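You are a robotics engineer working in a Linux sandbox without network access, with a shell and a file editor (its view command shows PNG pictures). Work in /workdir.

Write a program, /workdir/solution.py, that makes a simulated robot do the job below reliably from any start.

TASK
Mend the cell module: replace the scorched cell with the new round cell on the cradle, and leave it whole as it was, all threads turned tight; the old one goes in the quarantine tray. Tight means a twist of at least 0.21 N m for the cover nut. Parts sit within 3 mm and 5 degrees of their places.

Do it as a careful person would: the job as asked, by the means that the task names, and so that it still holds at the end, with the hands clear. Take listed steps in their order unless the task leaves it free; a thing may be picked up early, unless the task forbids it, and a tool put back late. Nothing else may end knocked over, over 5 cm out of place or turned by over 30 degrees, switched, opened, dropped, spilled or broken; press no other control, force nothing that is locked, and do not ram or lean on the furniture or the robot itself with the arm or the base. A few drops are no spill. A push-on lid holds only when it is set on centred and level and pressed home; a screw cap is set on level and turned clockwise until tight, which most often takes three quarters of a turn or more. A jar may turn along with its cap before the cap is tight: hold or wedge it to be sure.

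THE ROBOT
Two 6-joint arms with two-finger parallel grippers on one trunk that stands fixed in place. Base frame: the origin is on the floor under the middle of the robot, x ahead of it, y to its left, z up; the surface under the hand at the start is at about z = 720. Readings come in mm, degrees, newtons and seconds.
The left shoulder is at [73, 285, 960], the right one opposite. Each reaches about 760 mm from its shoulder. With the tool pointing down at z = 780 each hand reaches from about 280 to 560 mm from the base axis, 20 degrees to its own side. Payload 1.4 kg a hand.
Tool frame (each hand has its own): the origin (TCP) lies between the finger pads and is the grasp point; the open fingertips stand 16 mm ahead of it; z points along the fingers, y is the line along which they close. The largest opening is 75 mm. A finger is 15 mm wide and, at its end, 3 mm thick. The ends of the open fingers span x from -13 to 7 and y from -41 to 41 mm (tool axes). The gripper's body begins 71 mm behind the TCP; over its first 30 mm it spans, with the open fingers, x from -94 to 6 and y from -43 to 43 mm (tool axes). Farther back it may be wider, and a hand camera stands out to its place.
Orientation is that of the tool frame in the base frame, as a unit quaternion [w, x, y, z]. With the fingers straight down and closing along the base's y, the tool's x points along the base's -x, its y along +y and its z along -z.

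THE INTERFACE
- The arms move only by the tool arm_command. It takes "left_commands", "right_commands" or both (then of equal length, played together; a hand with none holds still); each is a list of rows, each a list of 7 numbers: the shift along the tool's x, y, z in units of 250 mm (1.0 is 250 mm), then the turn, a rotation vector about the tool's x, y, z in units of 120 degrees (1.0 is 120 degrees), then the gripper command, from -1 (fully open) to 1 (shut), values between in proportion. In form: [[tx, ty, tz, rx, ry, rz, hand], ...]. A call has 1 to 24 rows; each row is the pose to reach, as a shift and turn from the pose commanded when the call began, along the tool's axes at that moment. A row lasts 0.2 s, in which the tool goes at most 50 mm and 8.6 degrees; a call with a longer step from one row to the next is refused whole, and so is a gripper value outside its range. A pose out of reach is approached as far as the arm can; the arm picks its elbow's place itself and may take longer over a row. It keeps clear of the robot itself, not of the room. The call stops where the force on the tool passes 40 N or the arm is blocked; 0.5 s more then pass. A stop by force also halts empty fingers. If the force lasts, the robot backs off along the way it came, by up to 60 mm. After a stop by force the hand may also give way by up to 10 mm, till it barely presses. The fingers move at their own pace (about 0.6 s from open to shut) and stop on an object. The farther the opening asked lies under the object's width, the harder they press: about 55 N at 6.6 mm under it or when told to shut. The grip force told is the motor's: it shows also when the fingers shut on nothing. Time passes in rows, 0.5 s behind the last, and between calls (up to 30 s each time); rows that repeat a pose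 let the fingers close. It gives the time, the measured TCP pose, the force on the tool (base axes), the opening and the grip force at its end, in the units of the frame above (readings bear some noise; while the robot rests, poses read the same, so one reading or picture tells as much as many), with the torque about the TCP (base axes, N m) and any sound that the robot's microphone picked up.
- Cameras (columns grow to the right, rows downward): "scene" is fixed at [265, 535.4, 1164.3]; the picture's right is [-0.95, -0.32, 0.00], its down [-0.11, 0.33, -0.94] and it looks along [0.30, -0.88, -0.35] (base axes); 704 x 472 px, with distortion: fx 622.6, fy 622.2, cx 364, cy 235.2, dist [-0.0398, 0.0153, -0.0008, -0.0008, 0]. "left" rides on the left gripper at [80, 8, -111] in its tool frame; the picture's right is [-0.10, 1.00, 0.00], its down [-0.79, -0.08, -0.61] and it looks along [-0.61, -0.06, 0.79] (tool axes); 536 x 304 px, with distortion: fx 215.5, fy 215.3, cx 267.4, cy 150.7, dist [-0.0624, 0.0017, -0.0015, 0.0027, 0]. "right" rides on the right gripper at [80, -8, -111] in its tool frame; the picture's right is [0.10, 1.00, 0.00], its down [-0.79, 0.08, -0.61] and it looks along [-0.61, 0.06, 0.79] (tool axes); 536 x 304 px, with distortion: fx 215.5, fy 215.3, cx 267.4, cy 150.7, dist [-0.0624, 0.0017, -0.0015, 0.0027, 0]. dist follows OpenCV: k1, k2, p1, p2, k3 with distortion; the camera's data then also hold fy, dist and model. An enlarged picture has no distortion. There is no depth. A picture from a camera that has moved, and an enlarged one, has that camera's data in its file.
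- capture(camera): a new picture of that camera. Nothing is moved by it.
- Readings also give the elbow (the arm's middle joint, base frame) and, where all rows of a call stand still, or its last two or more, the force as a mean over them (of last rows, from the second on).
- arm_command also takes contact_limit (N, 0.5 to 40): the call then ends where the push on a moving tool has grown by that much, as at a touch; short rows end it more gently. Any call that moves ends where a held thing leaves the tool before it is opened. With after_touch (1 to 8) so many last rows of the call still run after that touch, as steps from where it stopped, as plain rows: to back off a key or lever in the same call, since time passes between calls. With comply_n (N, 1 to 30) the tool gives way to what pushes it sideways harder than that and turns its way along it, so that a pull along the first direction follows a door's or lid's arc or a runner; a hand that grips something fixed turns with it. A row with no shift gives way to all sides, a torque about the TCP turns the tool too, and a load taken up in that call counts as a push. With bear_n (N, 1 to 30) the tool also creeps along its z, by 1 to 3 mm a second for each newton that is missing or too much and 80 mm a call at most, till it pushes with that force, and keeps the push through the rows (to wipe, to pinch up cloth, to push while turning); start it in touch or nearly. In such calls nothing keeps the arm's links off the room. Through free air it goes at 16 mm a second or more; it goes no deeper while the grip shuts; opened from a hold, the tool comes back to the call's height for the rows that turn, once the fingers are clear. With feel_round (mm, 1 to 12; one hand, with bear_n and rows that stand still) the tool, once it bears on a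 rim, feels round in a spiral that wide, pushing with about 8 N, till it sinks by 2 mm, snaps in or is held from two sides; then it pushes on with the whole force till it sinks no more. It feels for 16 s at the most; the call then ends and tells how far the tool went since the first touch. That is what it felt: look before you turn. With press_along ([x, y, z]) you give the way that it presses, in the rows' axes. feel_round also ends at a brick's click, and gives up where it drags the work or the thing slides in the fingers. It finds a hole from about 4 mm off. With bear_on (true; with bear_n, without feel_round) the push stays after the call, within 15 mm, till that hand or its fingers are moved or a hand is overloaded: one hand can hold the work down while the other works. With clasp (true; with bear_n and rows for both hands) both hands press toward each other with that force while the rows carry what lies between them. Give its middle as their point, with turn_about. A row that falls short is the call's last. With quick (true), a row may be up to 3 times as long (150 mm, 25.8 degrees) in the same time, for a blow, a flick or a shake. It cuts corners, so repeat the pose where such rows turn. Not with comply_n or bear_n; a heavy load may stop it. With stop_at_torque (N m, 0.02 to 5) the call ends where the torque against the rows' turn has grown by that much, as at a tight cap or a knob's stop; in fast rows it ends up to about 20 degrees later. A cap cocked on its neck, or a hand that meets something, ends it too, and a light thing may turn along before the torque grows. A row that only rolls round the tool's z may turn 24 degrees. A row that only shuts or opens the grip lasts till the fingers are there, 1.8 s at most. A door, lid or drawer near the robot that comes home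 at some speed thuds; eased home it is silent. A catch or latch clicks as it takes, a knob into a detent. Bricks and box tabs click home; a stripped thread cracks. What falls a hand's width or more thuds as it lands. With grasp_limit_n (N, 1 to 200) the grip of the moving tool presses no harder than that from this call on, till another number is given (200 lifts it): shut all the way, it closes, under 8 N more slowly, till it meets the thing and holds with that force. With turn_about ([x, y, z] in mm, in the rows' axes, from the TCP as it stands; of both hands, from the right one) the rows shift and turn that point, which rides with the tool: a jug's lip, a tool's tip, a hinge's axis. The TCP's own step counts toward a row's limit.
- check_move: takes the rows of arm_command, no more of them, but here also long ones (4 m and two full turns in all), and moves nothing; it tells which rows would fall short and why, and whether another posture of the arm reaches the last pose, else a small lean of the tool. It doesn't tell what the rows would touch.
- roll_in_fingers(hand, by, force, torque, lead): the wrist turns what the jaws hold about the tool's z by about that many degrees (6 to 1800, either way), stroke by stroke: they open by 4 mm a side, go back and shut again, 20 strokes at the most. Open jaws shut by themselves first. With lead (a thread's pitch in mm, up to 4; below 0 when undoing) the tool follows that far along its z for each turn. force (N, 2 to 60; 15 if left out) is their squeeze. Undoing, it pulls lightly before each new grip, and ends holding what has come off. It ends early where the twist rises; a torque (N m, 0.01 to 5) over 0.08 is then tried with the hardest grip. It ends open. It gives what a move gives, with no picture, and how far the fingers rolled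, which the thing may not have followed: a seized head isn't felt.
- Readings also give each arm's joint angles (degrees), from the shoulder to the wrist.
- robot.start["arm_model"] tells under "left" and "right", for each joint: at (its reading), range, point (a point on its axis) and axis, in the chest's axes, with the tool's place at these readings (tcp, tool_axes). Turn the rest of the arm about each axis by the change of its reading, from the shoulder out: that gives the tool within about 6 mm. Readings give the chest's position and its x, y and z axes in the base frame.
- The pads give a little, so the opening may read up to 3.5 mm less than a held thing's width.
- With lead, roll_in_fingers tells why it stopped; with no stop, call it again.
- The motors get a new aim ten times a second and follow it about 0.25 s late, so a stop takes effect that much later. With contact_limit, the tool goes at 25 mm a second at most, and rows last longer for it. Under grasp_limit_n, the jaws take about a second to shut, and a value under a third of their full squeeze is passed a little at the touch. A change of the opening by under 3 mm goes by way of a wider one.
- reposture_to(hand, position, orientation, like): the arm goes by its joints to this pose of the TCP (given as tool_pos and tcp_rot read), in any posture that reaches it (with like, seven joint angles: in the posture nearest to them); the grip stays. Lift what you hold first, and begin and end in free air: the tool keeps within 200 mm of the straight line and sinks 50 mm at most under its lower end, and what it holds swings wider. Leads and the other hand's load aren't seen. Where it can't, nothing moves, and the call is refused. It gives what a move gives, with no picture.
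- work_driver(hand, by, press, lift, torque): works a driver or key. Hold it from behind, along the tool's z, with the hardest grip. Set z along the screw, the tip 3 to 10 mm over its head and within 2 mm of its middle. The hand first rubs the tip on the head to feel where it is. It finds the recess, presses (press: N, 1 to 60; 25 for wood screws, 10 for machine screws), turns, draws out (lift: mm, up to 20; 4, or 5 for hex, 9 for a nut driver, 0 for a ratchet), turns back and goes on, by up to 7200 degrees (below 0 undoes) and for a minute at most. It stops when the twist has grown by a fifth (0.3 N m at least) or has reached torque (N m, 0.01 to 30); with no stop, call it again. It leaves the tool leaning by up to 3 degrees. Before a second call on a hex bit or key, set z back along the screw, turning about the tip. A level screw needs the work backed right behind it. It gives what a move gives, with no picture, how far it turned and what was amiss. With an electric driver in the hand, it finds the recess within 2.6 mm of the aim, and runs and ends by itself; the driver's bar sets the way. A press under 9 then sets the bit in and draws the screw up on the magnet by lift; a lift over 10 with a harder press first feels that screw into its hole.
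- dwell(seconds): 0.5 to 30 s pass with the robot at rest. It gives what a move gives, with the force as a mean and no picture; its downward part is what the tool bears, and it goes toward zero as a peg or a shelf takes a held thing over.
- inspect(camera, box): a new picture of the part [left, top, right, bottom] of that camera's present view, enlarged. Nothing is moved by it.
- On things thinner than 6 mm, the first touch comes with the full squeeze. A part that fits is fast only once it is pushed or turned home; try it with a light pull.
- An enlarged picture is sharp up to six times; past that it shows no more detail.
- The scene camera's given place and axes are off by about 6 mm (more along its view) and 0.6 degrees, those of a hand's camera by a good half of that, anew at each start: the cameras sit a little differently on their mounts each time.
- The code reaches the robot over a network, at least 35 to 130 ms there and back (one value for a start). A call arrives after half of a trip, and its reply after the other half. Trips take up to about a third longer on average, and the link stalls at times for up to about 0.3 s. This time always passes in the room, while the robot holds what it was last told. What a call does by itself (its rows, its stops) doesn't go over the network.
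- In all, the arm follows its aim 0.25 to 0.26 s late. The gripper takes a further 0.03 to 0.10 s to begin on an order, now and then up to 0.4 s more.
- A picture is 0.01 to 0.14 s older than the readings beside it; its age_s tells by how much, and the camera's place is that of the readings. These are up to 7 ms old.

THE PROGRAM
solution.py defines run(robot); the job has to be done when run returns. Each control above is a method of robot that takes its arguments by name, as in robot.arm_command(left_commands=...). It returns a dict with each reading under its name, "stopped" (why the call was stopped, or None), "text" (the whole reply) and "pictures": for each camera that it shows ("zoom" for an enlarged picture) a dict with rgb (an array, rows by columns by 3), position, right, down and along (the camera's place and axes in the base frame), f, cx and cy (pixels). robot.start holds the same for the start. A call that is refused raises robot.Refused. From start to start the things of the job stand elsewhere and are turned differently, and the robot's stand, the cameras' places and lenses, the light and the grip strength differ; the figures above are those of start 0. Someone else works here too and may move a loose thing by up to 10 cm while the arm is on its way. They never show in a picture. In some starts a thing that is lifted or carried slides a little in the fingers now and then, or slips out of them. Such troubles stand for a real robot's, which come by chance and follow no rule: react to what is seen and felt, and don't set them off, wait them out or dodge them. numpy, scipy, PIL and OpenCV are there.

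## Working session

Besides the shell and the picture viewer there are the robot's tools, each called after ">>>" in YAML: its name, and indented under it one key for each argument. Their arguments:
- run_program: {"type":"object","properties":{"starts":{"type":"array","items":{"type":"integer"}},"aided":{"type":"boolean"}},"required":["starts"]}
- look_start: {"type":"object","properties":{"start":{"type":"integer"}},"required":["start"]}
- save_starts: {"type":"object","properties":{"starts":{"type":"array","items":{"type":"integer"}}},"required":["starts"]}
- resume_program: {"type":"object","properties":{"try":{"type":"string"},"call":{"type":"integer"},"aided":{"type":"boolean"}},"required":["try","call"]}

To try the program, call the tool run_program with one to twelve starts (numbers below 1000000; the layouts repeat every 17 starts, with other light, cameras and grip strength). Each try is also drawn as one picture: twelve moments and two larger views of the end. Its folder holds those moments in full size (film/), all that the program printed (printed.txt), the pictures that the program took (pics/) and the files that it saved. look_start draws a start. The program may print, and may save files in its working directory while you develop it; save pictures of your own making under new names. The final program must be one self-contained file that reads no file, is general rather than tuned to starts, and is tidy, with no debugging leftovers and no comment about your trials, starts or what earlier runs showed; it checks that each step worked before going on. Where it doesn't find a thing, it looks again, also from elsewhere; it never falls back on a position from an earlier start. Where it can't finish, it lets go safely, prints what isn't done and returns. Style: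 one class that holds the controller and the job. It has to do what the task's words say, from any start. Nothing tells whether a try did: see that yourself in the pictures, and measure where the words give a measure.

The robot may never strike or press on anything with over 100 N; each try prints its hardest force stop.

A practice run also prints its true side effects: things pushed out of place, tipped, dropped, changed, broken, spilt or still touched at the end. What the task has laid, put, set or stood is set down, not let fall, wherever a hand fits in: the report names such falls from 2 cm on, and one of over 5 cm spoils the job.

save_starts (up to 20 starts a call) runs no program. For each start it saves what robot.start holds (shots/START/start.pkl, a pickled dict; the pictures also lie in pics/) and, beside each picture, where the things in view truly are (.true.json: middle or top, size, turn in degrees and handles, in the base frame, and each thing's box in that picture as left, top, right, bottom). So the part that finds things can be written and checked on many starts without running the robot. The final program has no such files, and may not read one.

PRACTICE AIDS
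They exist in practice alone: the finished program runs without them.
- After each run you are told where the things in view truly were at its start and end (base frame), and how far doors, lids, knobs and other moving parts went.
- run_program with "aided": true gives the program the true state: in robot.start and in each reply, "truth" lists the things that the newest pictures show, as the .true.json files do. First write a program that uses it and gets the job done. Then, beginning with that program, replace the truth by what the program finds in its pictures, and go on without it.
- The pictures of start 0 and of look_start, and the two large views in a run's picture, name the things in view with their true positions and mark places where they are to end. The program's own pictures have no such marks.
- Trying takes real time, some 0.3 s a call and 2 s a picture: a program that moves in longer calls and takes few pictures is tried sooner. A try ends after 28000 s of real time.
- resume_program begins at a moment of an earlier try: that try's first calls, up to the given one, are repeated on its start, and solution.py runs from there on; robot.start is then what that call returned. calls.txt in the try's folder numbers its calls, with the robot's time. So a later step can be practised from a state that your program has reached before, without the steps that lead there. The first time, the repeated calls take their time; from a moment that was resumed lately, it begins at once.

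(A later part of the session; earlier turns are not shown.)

>>> run_program:
  starts: [103,104,105,106,107,500001,777777,31415,271828,900009,40415,8677]

```text
start 103: the program ran to its end; ended at 1675 s after 769 calls; force stops 0; side effects: none; picture: runs/065_start103/film.png
truly, at the start (base frame, mm): module base middle [529.0, -126.0, 776.0], turned -72.0 degrees; round cell middle [511.0, -72.0, 765.0], turned -72.0 degrees; round cell middle [535.0, -143.0, 765.0], turned -72.0 degrees; round cell middle [546.0, -179.0, 765.0], turned -72.0 degrees; round cell middle [410.0, -393.0, 741.0], turned 17.0 degrees; cell comb middle [529.0, -126.0, 798.0], turned -72.0 degrees; module cover middle [529.0, -126.0, 814.0], turned -72.0 degrees; cover nut middle [500.0, -36.0, 833.0], turned -72.0 degrees; cover nut middle [558.0, -215.0, 833.0], turned -72.0 degrees; scorched cell middle [523.0, -108.0, 765.0], turned -72.0 degrees; bin top [452.0, 100.0, 724.0], turned -32.0 degrees; cradle middle [410.0, -393.0, 726.0], turned -73.0 degrees; quarantine tray middle [452.0, 100.0, 737.0], turned -32.0 degrees
truly, at the end (base frame, mm): module base middle [526.0, -127.0, 776.0], turned -72.0 degrees; round cell middle [508.0, -74.0, 765.0], turned -71.0 degrees; round cell middle [533.0, -144.0, 765.0], turned -71.0 degrees; round cell middle [544.0, -180.0, 765.0], turned -71.0 degrees; round cell middle [521.0, -109.0, 765.0], turned -132.0 degrees; cell comb middle [526.0, -127.0, 798.0], turned -72.0 degrees; module cover middle [526.0, -127.0, 814.0], turned -72.0 degrees; cover nut middle [497.0, -37.0, 833.0], turned -29.0 degrees; cover nut middle [555.0, -216.0, 833.0], turned -66.0 degrees; scorched cell middle [459.0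, 100.0, 759.0], turned -122.0 degrees; bin top [452.0, 100.0, 724.0], turned -32.0 degrees; cradle middle [410.0, -393.0, 726.0], turned -73.0 degrees; quarantine tray middle [452.0, 100.0, 737.0], turned -32.0 degrees
The module is mended.

start 104: the program ran to its end; ended at 1365 s after 706 calls; force stops 0; side effects: none; picture: runs/065_start104/film.png
truly, at the start (base frame, mm): module base middle [518.0, -346.0, 776.0], turned -101.0 degrees; round cell middle [529.0, -291.0, 765.0], turned -101.0 degrees; round cell middle [515.0, -365.0, 765.0], turned -101.0 degrees; round cell middle [508.0, -401.0, 765.0], turned -101.0 degrees; round cell middle [675.0, -348.0, 741.0], turned 23.0 degrees; cell comb middle [518.0, -346.0, 798.0], turned -101.0 degrees; module cover middle [518.0, -346.0, 814.0], turned -101.0 degrees; cover nut middle [536.0, -254.0, 833.0], turned -101.0 degrees; cover nut middle [501.0, -439.0, 833.0], turned -101.0 degrees; scorched cell middle [522.0, -328.0, 765.0], turned -101.0 degrees; bin top [458.0, -9.0, 724.0], turned 20.0 degrees; quarantine tray middle [458.0, -9.0, 737.0], turned 20.0 degrees
truly, at the end (base frame, mm): module base middle [516.0, -345.0, 776.0], turned -100.0 degrees; round cell middle [525.0, -290.0, 765.0], turned -100.0 degrees; round cell middle [513.0, -363.0, 765.0], turned -100.0 degrees; round cell middle [506.0, -400.0, 765.0], turned -99.0 degrees; round cell middle [519.0, -327.0, 765.0], turned 75.0 degrees; cell comb middle [516.0, -345.0, 798.0], turned -100.0 degrees; module cover middle [516.0, -345.0, 814.0], turned -100.0 degrees; cover nut middle [532.0, -252.0, 833.0], turned 107.0 degrees; cover nut middle [499.0, -437.0, 833.0], turned -15.0 degrees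; scorched cell middle [458.0, -8.0, 759.0], turned 121.0 degrees; bin top [458.0, -9.0, 724.0], turned 20.0 degrees
The module is mended.

start 105: the program ran to its end; ended at 1420 s after 645 calls; force stops 0; side effects: none; picture: runs/065_start105/film.png
truly, at the start (base frame, mm): module base middle [493.0, -118.0, 776.0], turned -108.0 degrees; round cell middle [511.0, -64.0, 765.0], turned -108.0 degrees; round cell middle [488.0, -136.0, 765.0], turned -108.0 degrees; round cell middle [476.0, -171.0, 765.0], turned -108.0 degrees; round cell middle [461.0, -465.0, 741.0], turned 21.0 degrees; cell comb middle [493.0, -118.0, 798.0], turned -108.0 degrees; module cover middle [493.0, -118.0, 814.0], turned -108.0 degrees; cover nut middle [522.0, -28.0, 833.0], turned -108.0 degrees; cover nut middle [465.0, -207.0, 833.0], turned -108.0 degrees; scorched cell middle [499.0, -100.0, 765.0], turned -108.0 degrees; bin top [525.0, 155.0, 724.0], turned -90.0 degrees; cradle middle [461.0, -465.0, 726.0], turned -69.0 degrees; quarantine tray middle [525.0, 155.0, 737.0], turned -90.0 degrees
truly, at the end (base frame, mm): module base middle [490.0, -117.0, 776.0], turned -107.0 degrees; round cell middle [506.0, -63.0, 765.0], turned -107.0 degrees; round cell middle [485.0, -135.0, 765.0], turned -106.0 degrees; round cell middle [474.0, -171.0, 765.0], turned -106.0 degrees; round cell middle [495.0, -99.0, 765.0], turned 142.0 degrees; cell comb middle [490.0, -116.0, 798.0], turned -106.0 degrees; module cover middle [490.0, -118.0, 814.0], turned -106.0 degrees; cover nut middle [517.0, -27.0, 834.0], turned -73.0 degrees; cover nut middle [463.0, -207.0, 833.0], turned -5.0 degrees; scorched cell middle [530.0, 129.0, 759.0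], turned -140.0 degrees; bin top [525.0, 155.0, 724.0], turned -90.0 degrees; cradle middle [460.0, -466.0, 726.0], turned -75.0 degrees; quarantine tray middle [525.0, 155.0, 737.0], turned -90.0 degrees
The module is mended.

start 106: the program ran to its end; ended at 1303 s after 655 calls; force stops 0; side effects: none; picture: runs/065_start106/film.png
truly, at the start (base frame, mm): module base middle [495.0, -180.0, 776.0], turned -110.0 degrees; round cell middle [514.0, -127.0, 765.0], turned -110.0 degrees; round cell middle [489.0, -198.0, 765.0], turned -110.0 degrees; round cell middle [476.0, -233.0, 765.0], turned -110.0 degrees; round cell middle [492.0, -407.0, 741.0], turned 2.0 degrees; cell comb middle [495.0, -180.0, 798.0], turned -110.0 degrees; module cover middle [495.0, -180.0, 814.0], turned -110.0 degrees; cover nut middle [527.0, -92.0, 833.0], turned -110.0 degrees; cover nut middle [463.0, -268.0, 833.0], turned -110.0 degrees; scorched cell middle [501.0, -162.0, 765.0], turned -110.0 degrees; bin top [525.0, 205.0, 724.0], turned -90.0 degrees; cradle middle [492.0, -407.0, 726.0], turned -88.0 degrees; quarantine tray middle [525.0, 205.0, 737.0], turned -90.0 degrees; leaflet middle [713.0, -114.0, 853.0], turned -96.0 degrees
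truly, at the end (base frame, mm): module base middle [492.0, -177.0, 776.0], turned -110.0 degrees; round cell middle [511.0, -125.0, 765.0], turned -110.0 degrees; round cell middle [485.0, -195.0, 765.0], turned -110.0 degrees; round cell middle [472.0, -230.0, 765.0], turned -110.0 degrees; round cell middle [498.0, -160.0, 765.0], turned -2.0 degrees; cell comb middle [491.0, -177.0, 798.0], turned -110.0 degrees; module cover middle [491.0, -178.0, 814.0], turned -110.0 degrees; cover nut middle [524.0, -89.0, 833.0], turned -22.0 degrees; cover nut middle [459.0, -265.0, 833.0], turned -38.0 degrees; scorched cell middle [534.0, 185.0, 759.0], turned -136.0 degrees; bin top [530.0, 210.0, 724.0], turned -90.0 degrees; cradle middle [493.0, -407.0, 726.0], turned -87.0 degrees; quarantine tray middle [530.0, 210.0, 737.0], turned -90.0 degrees
The module is mended.

start 107: the program ran to its end; ended at 1274 s after 603 calls; force stops 0; side effects: none; picture: runs/065_start107/film.png
truly, at the start (base frame, mm): module base middle [491.0, -27.0, 776.0], turned -94.0 degrees; round cell middle [495.0, 30.0, 765.0], turned -94.0 degrees; round cell middle [490.0, -45.0, 765.0], turned -94.0 degrees; round cell middle [487.0, -83.0, 765.0], turned -94.0 degrees; round cell middle [393.0, -298.0, 741.0], turned -5.0 degrees; cell comb middle [491.0, -26.0, 798.0], turned -94.0 degrees; module cover middle [491.0, -26.0, 814.0], turned -94.0 degrees; cover nut middle [498.0, 67.0, 833.0], turned -94.0 degrees; cover nut middle [485.0, -120.0, 833.0], turned -94.0 degrees; scorched cell middle [492.0, -8.0, 765.0], turned -94.0 degrees; bin top [475.0, 205.0, 724.0], turned -90.0 degrees; cradle middle [393.0, -298.0, 726.0], turned -95.0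 degrees; quarantine tray middle [475.0, 205.0, 737.0], turned -90.0 degrees; leaflet middle [708.0, -162.0, 853.0], turned -94.0 degrees
truly, at the end (base frame, mm): module base middle [490.0, -28.0, 776.0], turned -95.0 degrees; round cell middle [495.0, 28.0, 765.0], turned -95.0 degrees; round cell middle [489.0, -46.0, 765.0], turned -95.0 degrees; round cell middle [485.0, -84.0, 765.0], turned -95.0 degrees; round cell middle [492.0, -9.0, 765.0], turned 104.0 degrees; cell comb middle [490.0, -27.0, 798.0], turned -95.0 degrees; module cover middle [490.0, -27.0, 814.0], turned -95.0 degrees; cover nut middle [498.0, 66.0, 833.0], turned -98.0 degrees; cover nut middle [481.0, -121.0, 833.0], turned 30.0 degrees; scorched cell middle [479.0, 207.0, 759.0], turned 40.0 degrees; bin top [475.0, 205.0, 724.0], turned -90.0 degrees; cradle middle [393.0, -298.0, 726.0], turned -95.0 degrees; quarantine tray middle [475.0, 205.0, 737.0], turned -90.0 degrees
The module is mended.

start 500001: the program ran to its end; ended at 1267 s after 629 calls; force stops 0; side effects: none; picture: runs/065_start500001/film.png
truly, at the start (base frame, mm): module base middle [462.0, -28.0, 776.0], turned -94.0 degrees; round cell middle [466.0, 28.0, 765.0], turned -94.0 degrees; round cell middle [460.0, -46.0, 765.0], turned -94.0 degrees; round cell middle [457.0, -84.0, 765.0], turned -94.0 degrees; round cell middle [672.0, 64.0, 741.0], turned 48.0 degrees; cell comb middle [462.0, -28.0, 798.0], turned -94.0 degrees; module cover middle [462.0, -28.0, 814.0], turned -94.0 degrees; cover nut middle [469.0, 66.0, 833.0], turned -94.0 degrees; cover nut middle [454.0, -122.0, 833.0], turned -94.0 degrees; scorched cell middle [463.0, -9.0, 765.0], turned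 -94.0 degrees; bin top [356.0, 238.0, 724.0], turned -60.0 degrees; quarantine tray middle [356.0, 238.0, 737.0], turned -60.0 degrees; leaflet middle [564.0, 331.0, 853.0], turned -45.0 degrees; cradle middle [672.0, 64.0, 726.0], turned -42.0 degrees
truly, at the end (base frame, mm): module base middle [455.0, -28.0, 776.0], turned -93.0 degrees; round cell middle [459.0, 28.0, 765.0], turned -93.0 degrees; round cell middle [454.0, -46.0, 765.0], turned -93.0 degrees; round cell middle [452.0, -84.0, 765.0], turned -93.0 degrees; round cell middle [456.0, -10.0, 765.0], turned 76.0 degrees; cell comb middle [456.0, -28.0, 798.0], turned -93.0 degrees; module cover middle [456.0, -28.0, 814.0], turned -93.0 degrees; cover nut middle [461.0, 66.0, 833.0], turned 111.0 degrees; cover nut middle [450.0, -121.0, 833.0], turned 31.0 degrees; scorched cell middle [356.0, 247.0, 759.0], turned 70.0 degrees; bin top [357.0, 238.0, 724.0], turned -60.0 degrees; quarantine tray middle [357.0, 238.0, 737.0], turned -60.0 degrees; leaflet middle [564.0, 331.0, 853.0], turned -45.0 degrees
The module is mended.

start 777777: the program ran to its end; ended at 1248 s after 646 calls; force stops 0; side effects: none; picture: runs/065_start777777/film.png
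truly, at the start (base frame, mm): module base middle [520.0, -217.0, 776.0], turned -64.0 degrees; round cell middle [495.0, -167.0, 765.0], turned -64.0 degrees; round cell middle [529.0, -234.0, 765.0], turned -64.0 degrees; round cell middle [545.0, -267.0, 765.0], turned -64.0 degrees; round cell middle [579.0, -400.0, 741.0], turned 8.0 degrees; cell comb middle [520.0, -217.0, 798.0], turned -64.0 degrees; module cover middle [520.0, -217.0, 814.0], turned -64.0 degrees; cover nut middle [478.0, -133.0, 833.0], turned -64.0 degrees; cover nut middle [562.0, -301.0, 833.0], turned -64.0 degrees; scorched cell middle [512.0, -200.0, 765.0], turned -64.0 degrees; bin top [553.0, 18.0, 724.0], turned -1.0 degrees; quarantine tray middle [553.0, 18.0, 737.0], turned -1.0 degrees; cradle middle [579.0, -400.0, 726.0], turned -82.0 degrees
truly, at the end (base frame, mm): module base middle [520.0, -217.0, 776.0], turned -63.0 degrees; round cell middle [495.0, -167.0, 765.0], turned -63.0 degrees; round cell middle [529.0, -233.0, 765.0], turned -62.0 degrees; round cell middle [546.0, -267.0, 765.0], turned -61.0 degrees; round cell middle [512.0, -200.0, 765.0], turned -104.0 degrees; cell comb middle [520.0, -216.0, 798.0], turned -63.0 degrees; module cover middle [520.0, -216.0, 814.0], turned -63.0 degrees; cover nut middle [477.0, -133.0, 833.0], turned 140.0 degrees; cover nut middle [563.0, -300.0, 833.0], turned -67.0 degrees; scorched cell middle [558.0, 23.0, 759.0], turned 38.0 degrees; bin top [553.0, 18.0, 724.0], turned -1.0 degrees; cradle middle [582.0, -399.0, 726.0], turned -83.0 degrees
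The module is mended.

start 31415: the program ran to its end; ended at 1477 s after 764 calls; force stops 0; side effects: none; picture: runs/065_start31415/film.png
truly, at the start (base frame, mm): module base middle [457.0, 121.0, 776.0], turned -48.0 degrees; round cell middle [419.0, 163.0, 765.0], turned -48.0 degrees; round cell middle [469.0, 108.0, 765.0], turned -48.0 degrees; round cell middle [495.0, 80.0, 765.0], turned -48.0 degrees; round cell middle [576.0, -266.0, 741.0], turned 28.0 degrees; cell comb middle [457.0, 121.0, 798.0], turned -48.0 degrees; module cover middle [457.0, 121.0, 814.0], turned -48.0 degrees; cover nut middle [393.0, 191.0, 833.0], turned -48.0 degrees; cover nut middle [520.0, 52.0, 833.0], turned -48.0 degrees; scorched cell middle [444.0, 135.0, 765.0], turned -48.0 degrees; bin top [625.0, 305.0, 724.0], turned -90.0 degrees; quarantine tray middle [625.0, 305.0, 737.0], turned -90.0 degrees; cradle middle [576.0, -266.0, 726.0], turned -62.0 degrees
truly, at the end (base frame, mm): module base middle [455.0, 122.0, 776.0], turned -48.0 degrees; round cell middle [417.0, 164.0, 765.0], turned -48.0 degrees; round cell middle [467.0, 108.0, 765.0], turned -48.0 degrees; round cell middle [492.0, 80.0, 765.0], turned -48.0 degrees; round cell middle [443.0, 136.0, 765.0], turned -154.0 degrees; cell comb middle [456.0, 122.0, 798.0], turned -48.0 degrees; module cover middle [455.0, 122.0, 814.0], turned -48.0 degrees; cover nut middle [392.0, 192.0, 833.0], turned 169.0 degrees; cover nut middle [517.0, 52.0, 833.0], turned -94.0 degrees; scorched cell middle [617.0, 307.0, 759.0], turned 0.0 degrees; bin top [625.0, 305.0, 724.0], turned -90.0 degrees; quarantine tray middle [625.0, 305.0, 737.0], turned -90.0 degrees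; cradle middle [576.0, -266.0, 726.0], turned -62.0 degrees
Trouble with fitting the new cell: the left arm was stopped on its way: stopped in row 13 (left hand): the held thing left the tool; the commanded pose is now the measured one
The module is mended.

start 271828: the program ran to its end; ended at 1535 s after 757 calls; force stops 0; side effects: none; picture: runs/065_start271828/film.png
truly, at the start (base frame, mm): module base middle [504.0, 50.0, 776.0], turned -70.0 degrees; round cell middle [484.0, 103.0, 765.0], turned -70.0 degrees; round cell middle [510.0, 32.0, 765.0], turned -70.0 degrees; round cell middle [523.0, -3.0, 765.0], turned -70.0 degrees; round cell middle [554.0, -198.0, 741.0], turned 32.0 degrees; cell comb middle [504.0, 50.0, 798.0], turned -70.0 degrees; module cover middle [504.0, 50.0, 814.0], turned -70.0 degrees; cover nut middle [471.0, 138.0, 833.0], turned -70.0 degrees; cover nut middle [537.0, -38.0, 833.0], turned -70.0 degrees; scorched cell middle [497.0, 67.0, 765.0], turned -70.0 degrees; bin top [653.0, 126.0, 724.0], turned -96.0 degrees; quarantine tray middle [653.0, 126.0, 737.0], turned -96.0 degrees; cradle middle [554.0, -198.0, 726.0], turned -58.0 degrees
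truly, at the end (base frame, mm): module base middle [500.0, 50.0, 776.0], turned -72.0 degrees; round cell middle [482.0, 103.0, 765.0], turned -72.0 degrees; round cell middle [505.0, 32.0, 765.0], turned -72.0 degrees; round cell middle [517.0, -4.0, 765.0], turned -72.0 degrees; round cell middle [494.0, 67.0, 765.0], turned -33.0 degrees; cell comb middle [500.0, 49.0, 798.0], turned -72.0 degrees; module cover middle [501.0, 49.0, 814.0], turned -72.0 degrees; cover nut middle [471.0, 139.0, 833.0], turned 142.0 degrees; cover nut middle [528.0, -40.0, 833.0], turned -99.0 degrees; scorched cell middle [657.0, 125.0, 759.0], turned -16.0 degrees; bin top [653.0, 126.0, 724.0], turned -96.0 degrees; cradle middle [554.0, -198.0, 726.0], turned -58.0 degrees
The module is mended.

start 900009: the program ran to its end; ended at 1256 s after 660 calls; force stops 0; side effects: none; picture: runs/065_start900009/film.png
truly, at the start (base frame, mm): module base middle [472.0, 72.0, 776.0], turned -98.0 degrees; round cell middle [480.0, 128.0, 765.0], turned -98.0 degrees; round cell middle [470.0, 54.0, 765.0], turned -98.0 degrees; round cell middle [464.0, 17.0, 765.0], turned -98.0 degrees; round cell middle [614.0, -25.0, 741.0], turned 70.0 degrees; cell comb middle [472.0, 72.0, 798.0], turned -98.0 degrees; module cover middle [472.0, 72.0, 814.0], turned -98.0 degrees; cover nut middle [485.0, 165.0, 833.0], turned -98.0 degrees; cover nut middle [459.0, -21.0, 833.0], turned -98.0 degrees; scorched cell middle [475.0, 91.0, 765.0], turned -98.0 degrees; bin top [380.0, 264.0, 724.0], turned -165.0 degrees; quarantine tray middle [380.0, 264.0, 737.0], turned -165.0 degrees; leaflet middle [652.0, 331.0, 853.0], turned -53.0 degrees; cradle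 middle [614.0, -25.0, 726.0], turned -20.0 degrees
truly, at the end (base frame, mm): module base middle [467.0, 70.0, 776.0], turned -98.0 degrees; round cell middle [475.0, 125.0, 765.0], turned -98.0 degrees; round cell middle [465.0, 51.0, 765.0], turned -98.0 degrees; round cell middle [459.0, 14.0, 765.0], turned -98.0 degrees; round cell middle [469.0, 89.0, 765.0], turned -67.0 degrees; cell comb middle [467.0, 70.0, 798.0], turned -98.0 degrees; module cover middle [467.0, 70.0, 814.0], turned -98.0 degrees; cover nut middle [481.0, 162.0, 833.0], turned 126.0 degrees; cover nut middle [453.0, -23.0, 833.0], turned 21.0 degrees; scorched cell middle [379.0, 265.0, 759.0], turned -115.0 degrees; bin top [380.0, 264.0, 724.0], turned -165.0 degrees; quarantine tray middle [380.0, 264.0, 737.0], turned -165.0 degrees; leaflet middle [652.0, 331.0, 853.0], turned -53.0 degrees
The module is mended.

start 40415: the program ran to its end; ended at 1500 s after 741 calls; force stops 0; side effects: none; picture: runs/065_start40415/film.png
truly, at the start (base frame, mm): module base middle [553.0, 195.0, 776.0], turned -99.0 degrees; round cell middle [562.0, 250.0, 765.0], turned -99.0 degrees; round cell middle [551.0, 176.0, 765.0], turned -99.0 degrees; round cell middle [545.0, 139.0, 765.0], turned -99.0 degrees; round cell middle [674.0, -140.0, 741.0], turned 0.0 degrees; cell comb middle [553.0, 195.0, 798.0], turned -99.0 degrees; module cover middle [553.0, 195.0, 814.0], turned -99.0 degrees; cover nut middle [568.0, 287.0, 833.0], turned -99.0 degrees; cover nut middle [539.0, 102.0, 833.0], turned -99.0 degrees; scorched cell middle [556.0, 213.0, 765.0], turned -99.0 degrees; bin top [675.0, 355.0, 724.0], turned -90.0 degrees
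truly, at the end (base frame, mm): module base middle [549.0, 195.0, 776.0], turned -98.0 degrees; round cell middle [558.0, 251.0, 765.0], turned -100.0 degrees; round cell middle [546.0, 177.0, 765.0], turned -99.0 degrees; round cell middle [540.0, 140.0, 765.0], turned -99.0 degrees; round cell middle [552.0, 214.0, 765.0], turned 107.0 degrees; cell comb middle [550.0, 196.0, 798.0], turned -99.0 degrees; module cover middle [550.0, 196.0, 814.0], turned -99.0 degrees; cover nut middle [563.0, 288.0, 833.0], turned -77.0 degrees; cover nut middle [535.0, 102.0, 833.0], turned -139.0 degrees; scorched cell middle [681.0, 355.0, 759.0], turned -11.0 degrees; bin top [675.0, 355.0, 724.0], turned -90.0 degrees
The module is mended.

start 8677: the program ran to its end; ended at 1676 s after 815 calls; force stops 0; side effects: none; picture: runs/065_start8677/film.png
truly, at the start (base frame, mm): module base middle [551.0, 154.0, 776.0], turned -128.0 degrees; round cell middle [586.0, 199.0, 765.0], turned -128.0 degrees; round cell middle [540.0, 139.0, 765.0], turned -128.0 degrees; round cell middle [517.0, 110.0, 765.0], turned -128.0 degrees; round cell middle [664.0, -82.0, 741.0], turned -29.0 degrees; cell comb middle [551.0, 154.0, 798.0], turned -128.0 degrees; module cover middle [551.0, 154.0, 814.0], turned -128.0 degrees; cover nut middle [609.0, 228.0, 833.0], turned -128.0 degrees; cover nut middle [494.0, 80.0, 833.0], turned -128.0 degrees; scorched cell middle [563.0, 169.0, 765.0], turned -128.0 degrees; bin top [625.0, 355.0, 724.0], turned -90.0 degrees; quarantine tray middle [625.0, 355.0, 737.0], turned -90.0 degrees
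truly, at the end (base frame, mm): module base middle [543.0, 160.0, 776.0], turned -129.0 degrees; round cell middle [578.0, 203.0, 765.0], turned -129.0 degrees; round cell middle [531.0, 145.0, 765.0], turned -129.0 degrees; round cell middle [508.0, 116.0, 765.0], turned -129.0 degrees; round cell middle [555.0, 174.0, 765.0], turned 50.0 degrees; cell comb middle [543.0, 159.0, 798.0], turned -128.0 degrees; module cover middle [542.0, 160.0, 814.0], turned -128.0 degrees; cover nut middle [602.0, 233.0, 833.0], turned -90.0 degrees; cover nut middle [484.0, 87.0, 833.0], turned -20.0 degrees; scorched cell middle [628.0, 353.0, 759.0], turned -170.0 degrees; bin top [625.0, 355.0, 724.0], turned -90.0 degrees; quarantine tray middle [625.0, 355.0, 737.0], turned -90.0 degrees
The module is mended.
```

```bash
cd /workdir && cmp solution.py runs/065_start8677/solution.py && echo same; python3 - <<'E'
import glob,cv2,numpy as np
ims=[]
for d in sorted(glob.glob('runs/065_start*')):
    f=sorted(glob.glob(d+'/film/*'))
    im=cv2.imread(d+'/film.png')[400:600,960:1280]
    im=cv2.resize(im,(480,300),interpolation=cv2.INTER_CUBIC); cv2.putText(im,d.split('start')[1],(5,290),0,.7,(0,0,255),2); ims.append(im)
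cv2.imwrite('tmp/ends.png',np.vstack([np.hstack(ims[i:i+4]) for i in (0,4,8)]))
E
grep -n -E "capture|reposture" runs/065_start31415/calls.txt | awk '{printf "%s:%s ", $2,substr($4,1,4)}'; echo; ls runs/065_start31415/pics | grep png | awk -F_ '$1>=250 && $1<=520' | tr '\n' ' '
```

```text
same
0.8:repo 1.6:repo 9.4:capt 14.1:capt 18.2:capt 22.8:capt 27.1:capt 32.2:capt 37.3:capt 42.2:capt 47.2:capt 366.7:repo 730.7:repo 732.8:repo 734.5:capt 924.9:repo 
262_zoom.png 271_zoom.png 273_zoom.png 275_zoom.png 278_zoom.png 288_zoom.png 292_zoom.png 301_zoom.png 303_zoom.png 313_zoom.png 317_zoom.png 320_zoom.png 330_zoom.png 332_zoom.png 333_zoom.png 346_zoom.png 350_zoom.png 357_zoom.png 361_zoom.png 370_zoom.png 375_zoom.png 385_zoom.png 391_left.png 392_zoom.png 394_zoom.png 397_zoom.png 410_zoom.png 412_zoom.png 413_zoom.png 416_zoom.png 418_zoom.png 436_zoom.png 437_zoom.png 440_zoom.png 453_zoom.png 455_zoom.png 456_zoom.png 459_zoom.png 461_zoom.png 489_zoom.png 490_zoom.png 493_zoom.png 504_zoom.png 506_zoom.png 509_zoom.png 511_zoom.png 516_zoom.png 
```

View /workdir/tmp/ends.png

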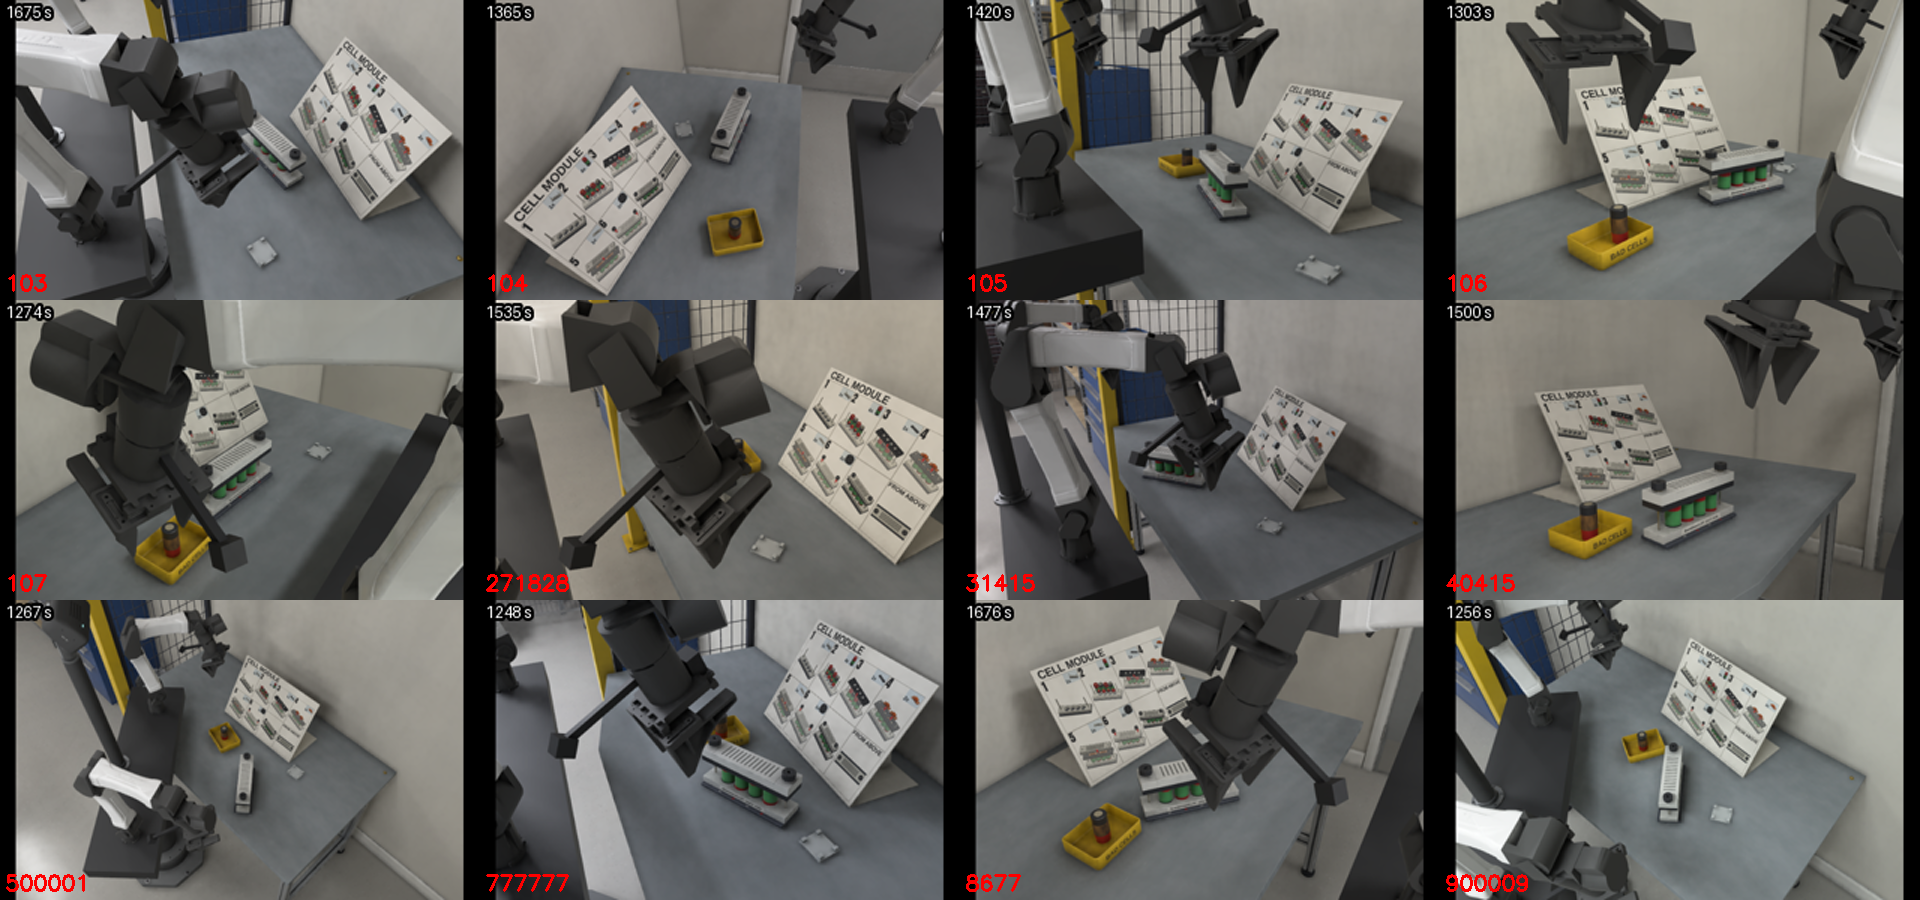

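```bash
cd /workdir && python3 - <<'E'
import glob,cv2,numpy as np,os
ims=[]
def score(f):
    im=cv2.imread(f); h=cv2.cvtColor(im,cv2.COLOR_BGR2HSV).astype(int)
    red=((h[...,0]<6)|(h[...,0]>172))&(h[...,1]>110)&(h[...,2]>40)
    n,_,st,_=cv2.connectedComponentsWithStats(red.astype('u1'))
    return (st[1:,4]>350).sum()
for d in sorted(glob.glob('runs/065_start*')):
    fs=sorted(glob.glob(d+'/pics/*_zoom.png'))
    fs=[f for f in fs if 280<int(os.path.basename(f)[:3])<560]
    sc=[score(f) for f in fs]
    good=[f for f,s in zip(fs,sc) if s>=3] or [f for f,s in zip(fs,sc) if s>=2]
    f=good[-1]; im=cv2.resize(cv2.imread(f),(450,255)); cv2.putText(im,d.split('start')[1]+' '+os.path.basename(f)[:3],(5,20),0,.6,(0,0,255),2); ims.append(im)
for n in ('385_zoom','391_left','392_zoom','394_zoom'):
    im=cv2.resize(cv2.imread('runs/065_start31415/pics/%s.png'%n),(450,255)); cv2.putText(im,'31415 '+n,(5,20),0,.6,(0,255,255),2); ims.append(im)
cv2.imwrite('tmp/pol.png',np.vstack([np.hstack(ims[i:i+4]) for i in (0,4,8,12)]))
E
```

```text
(no output)
```

View /workdir/tmp/pol.png

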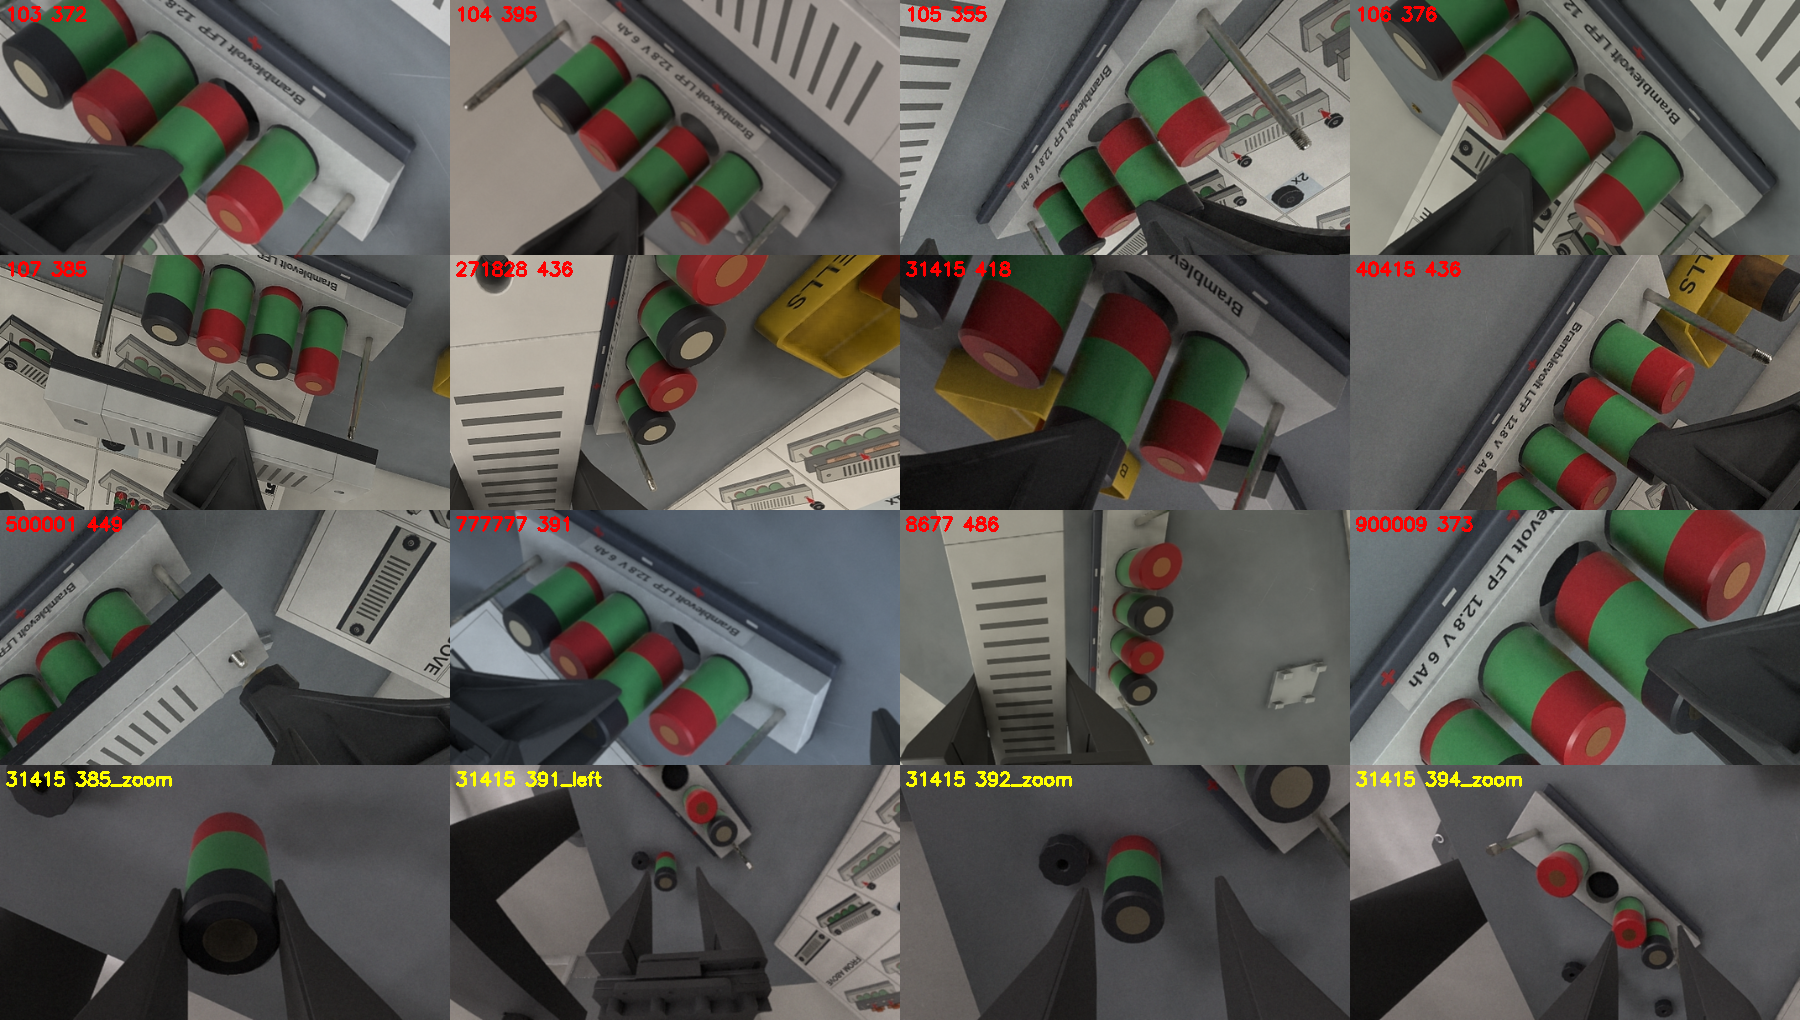

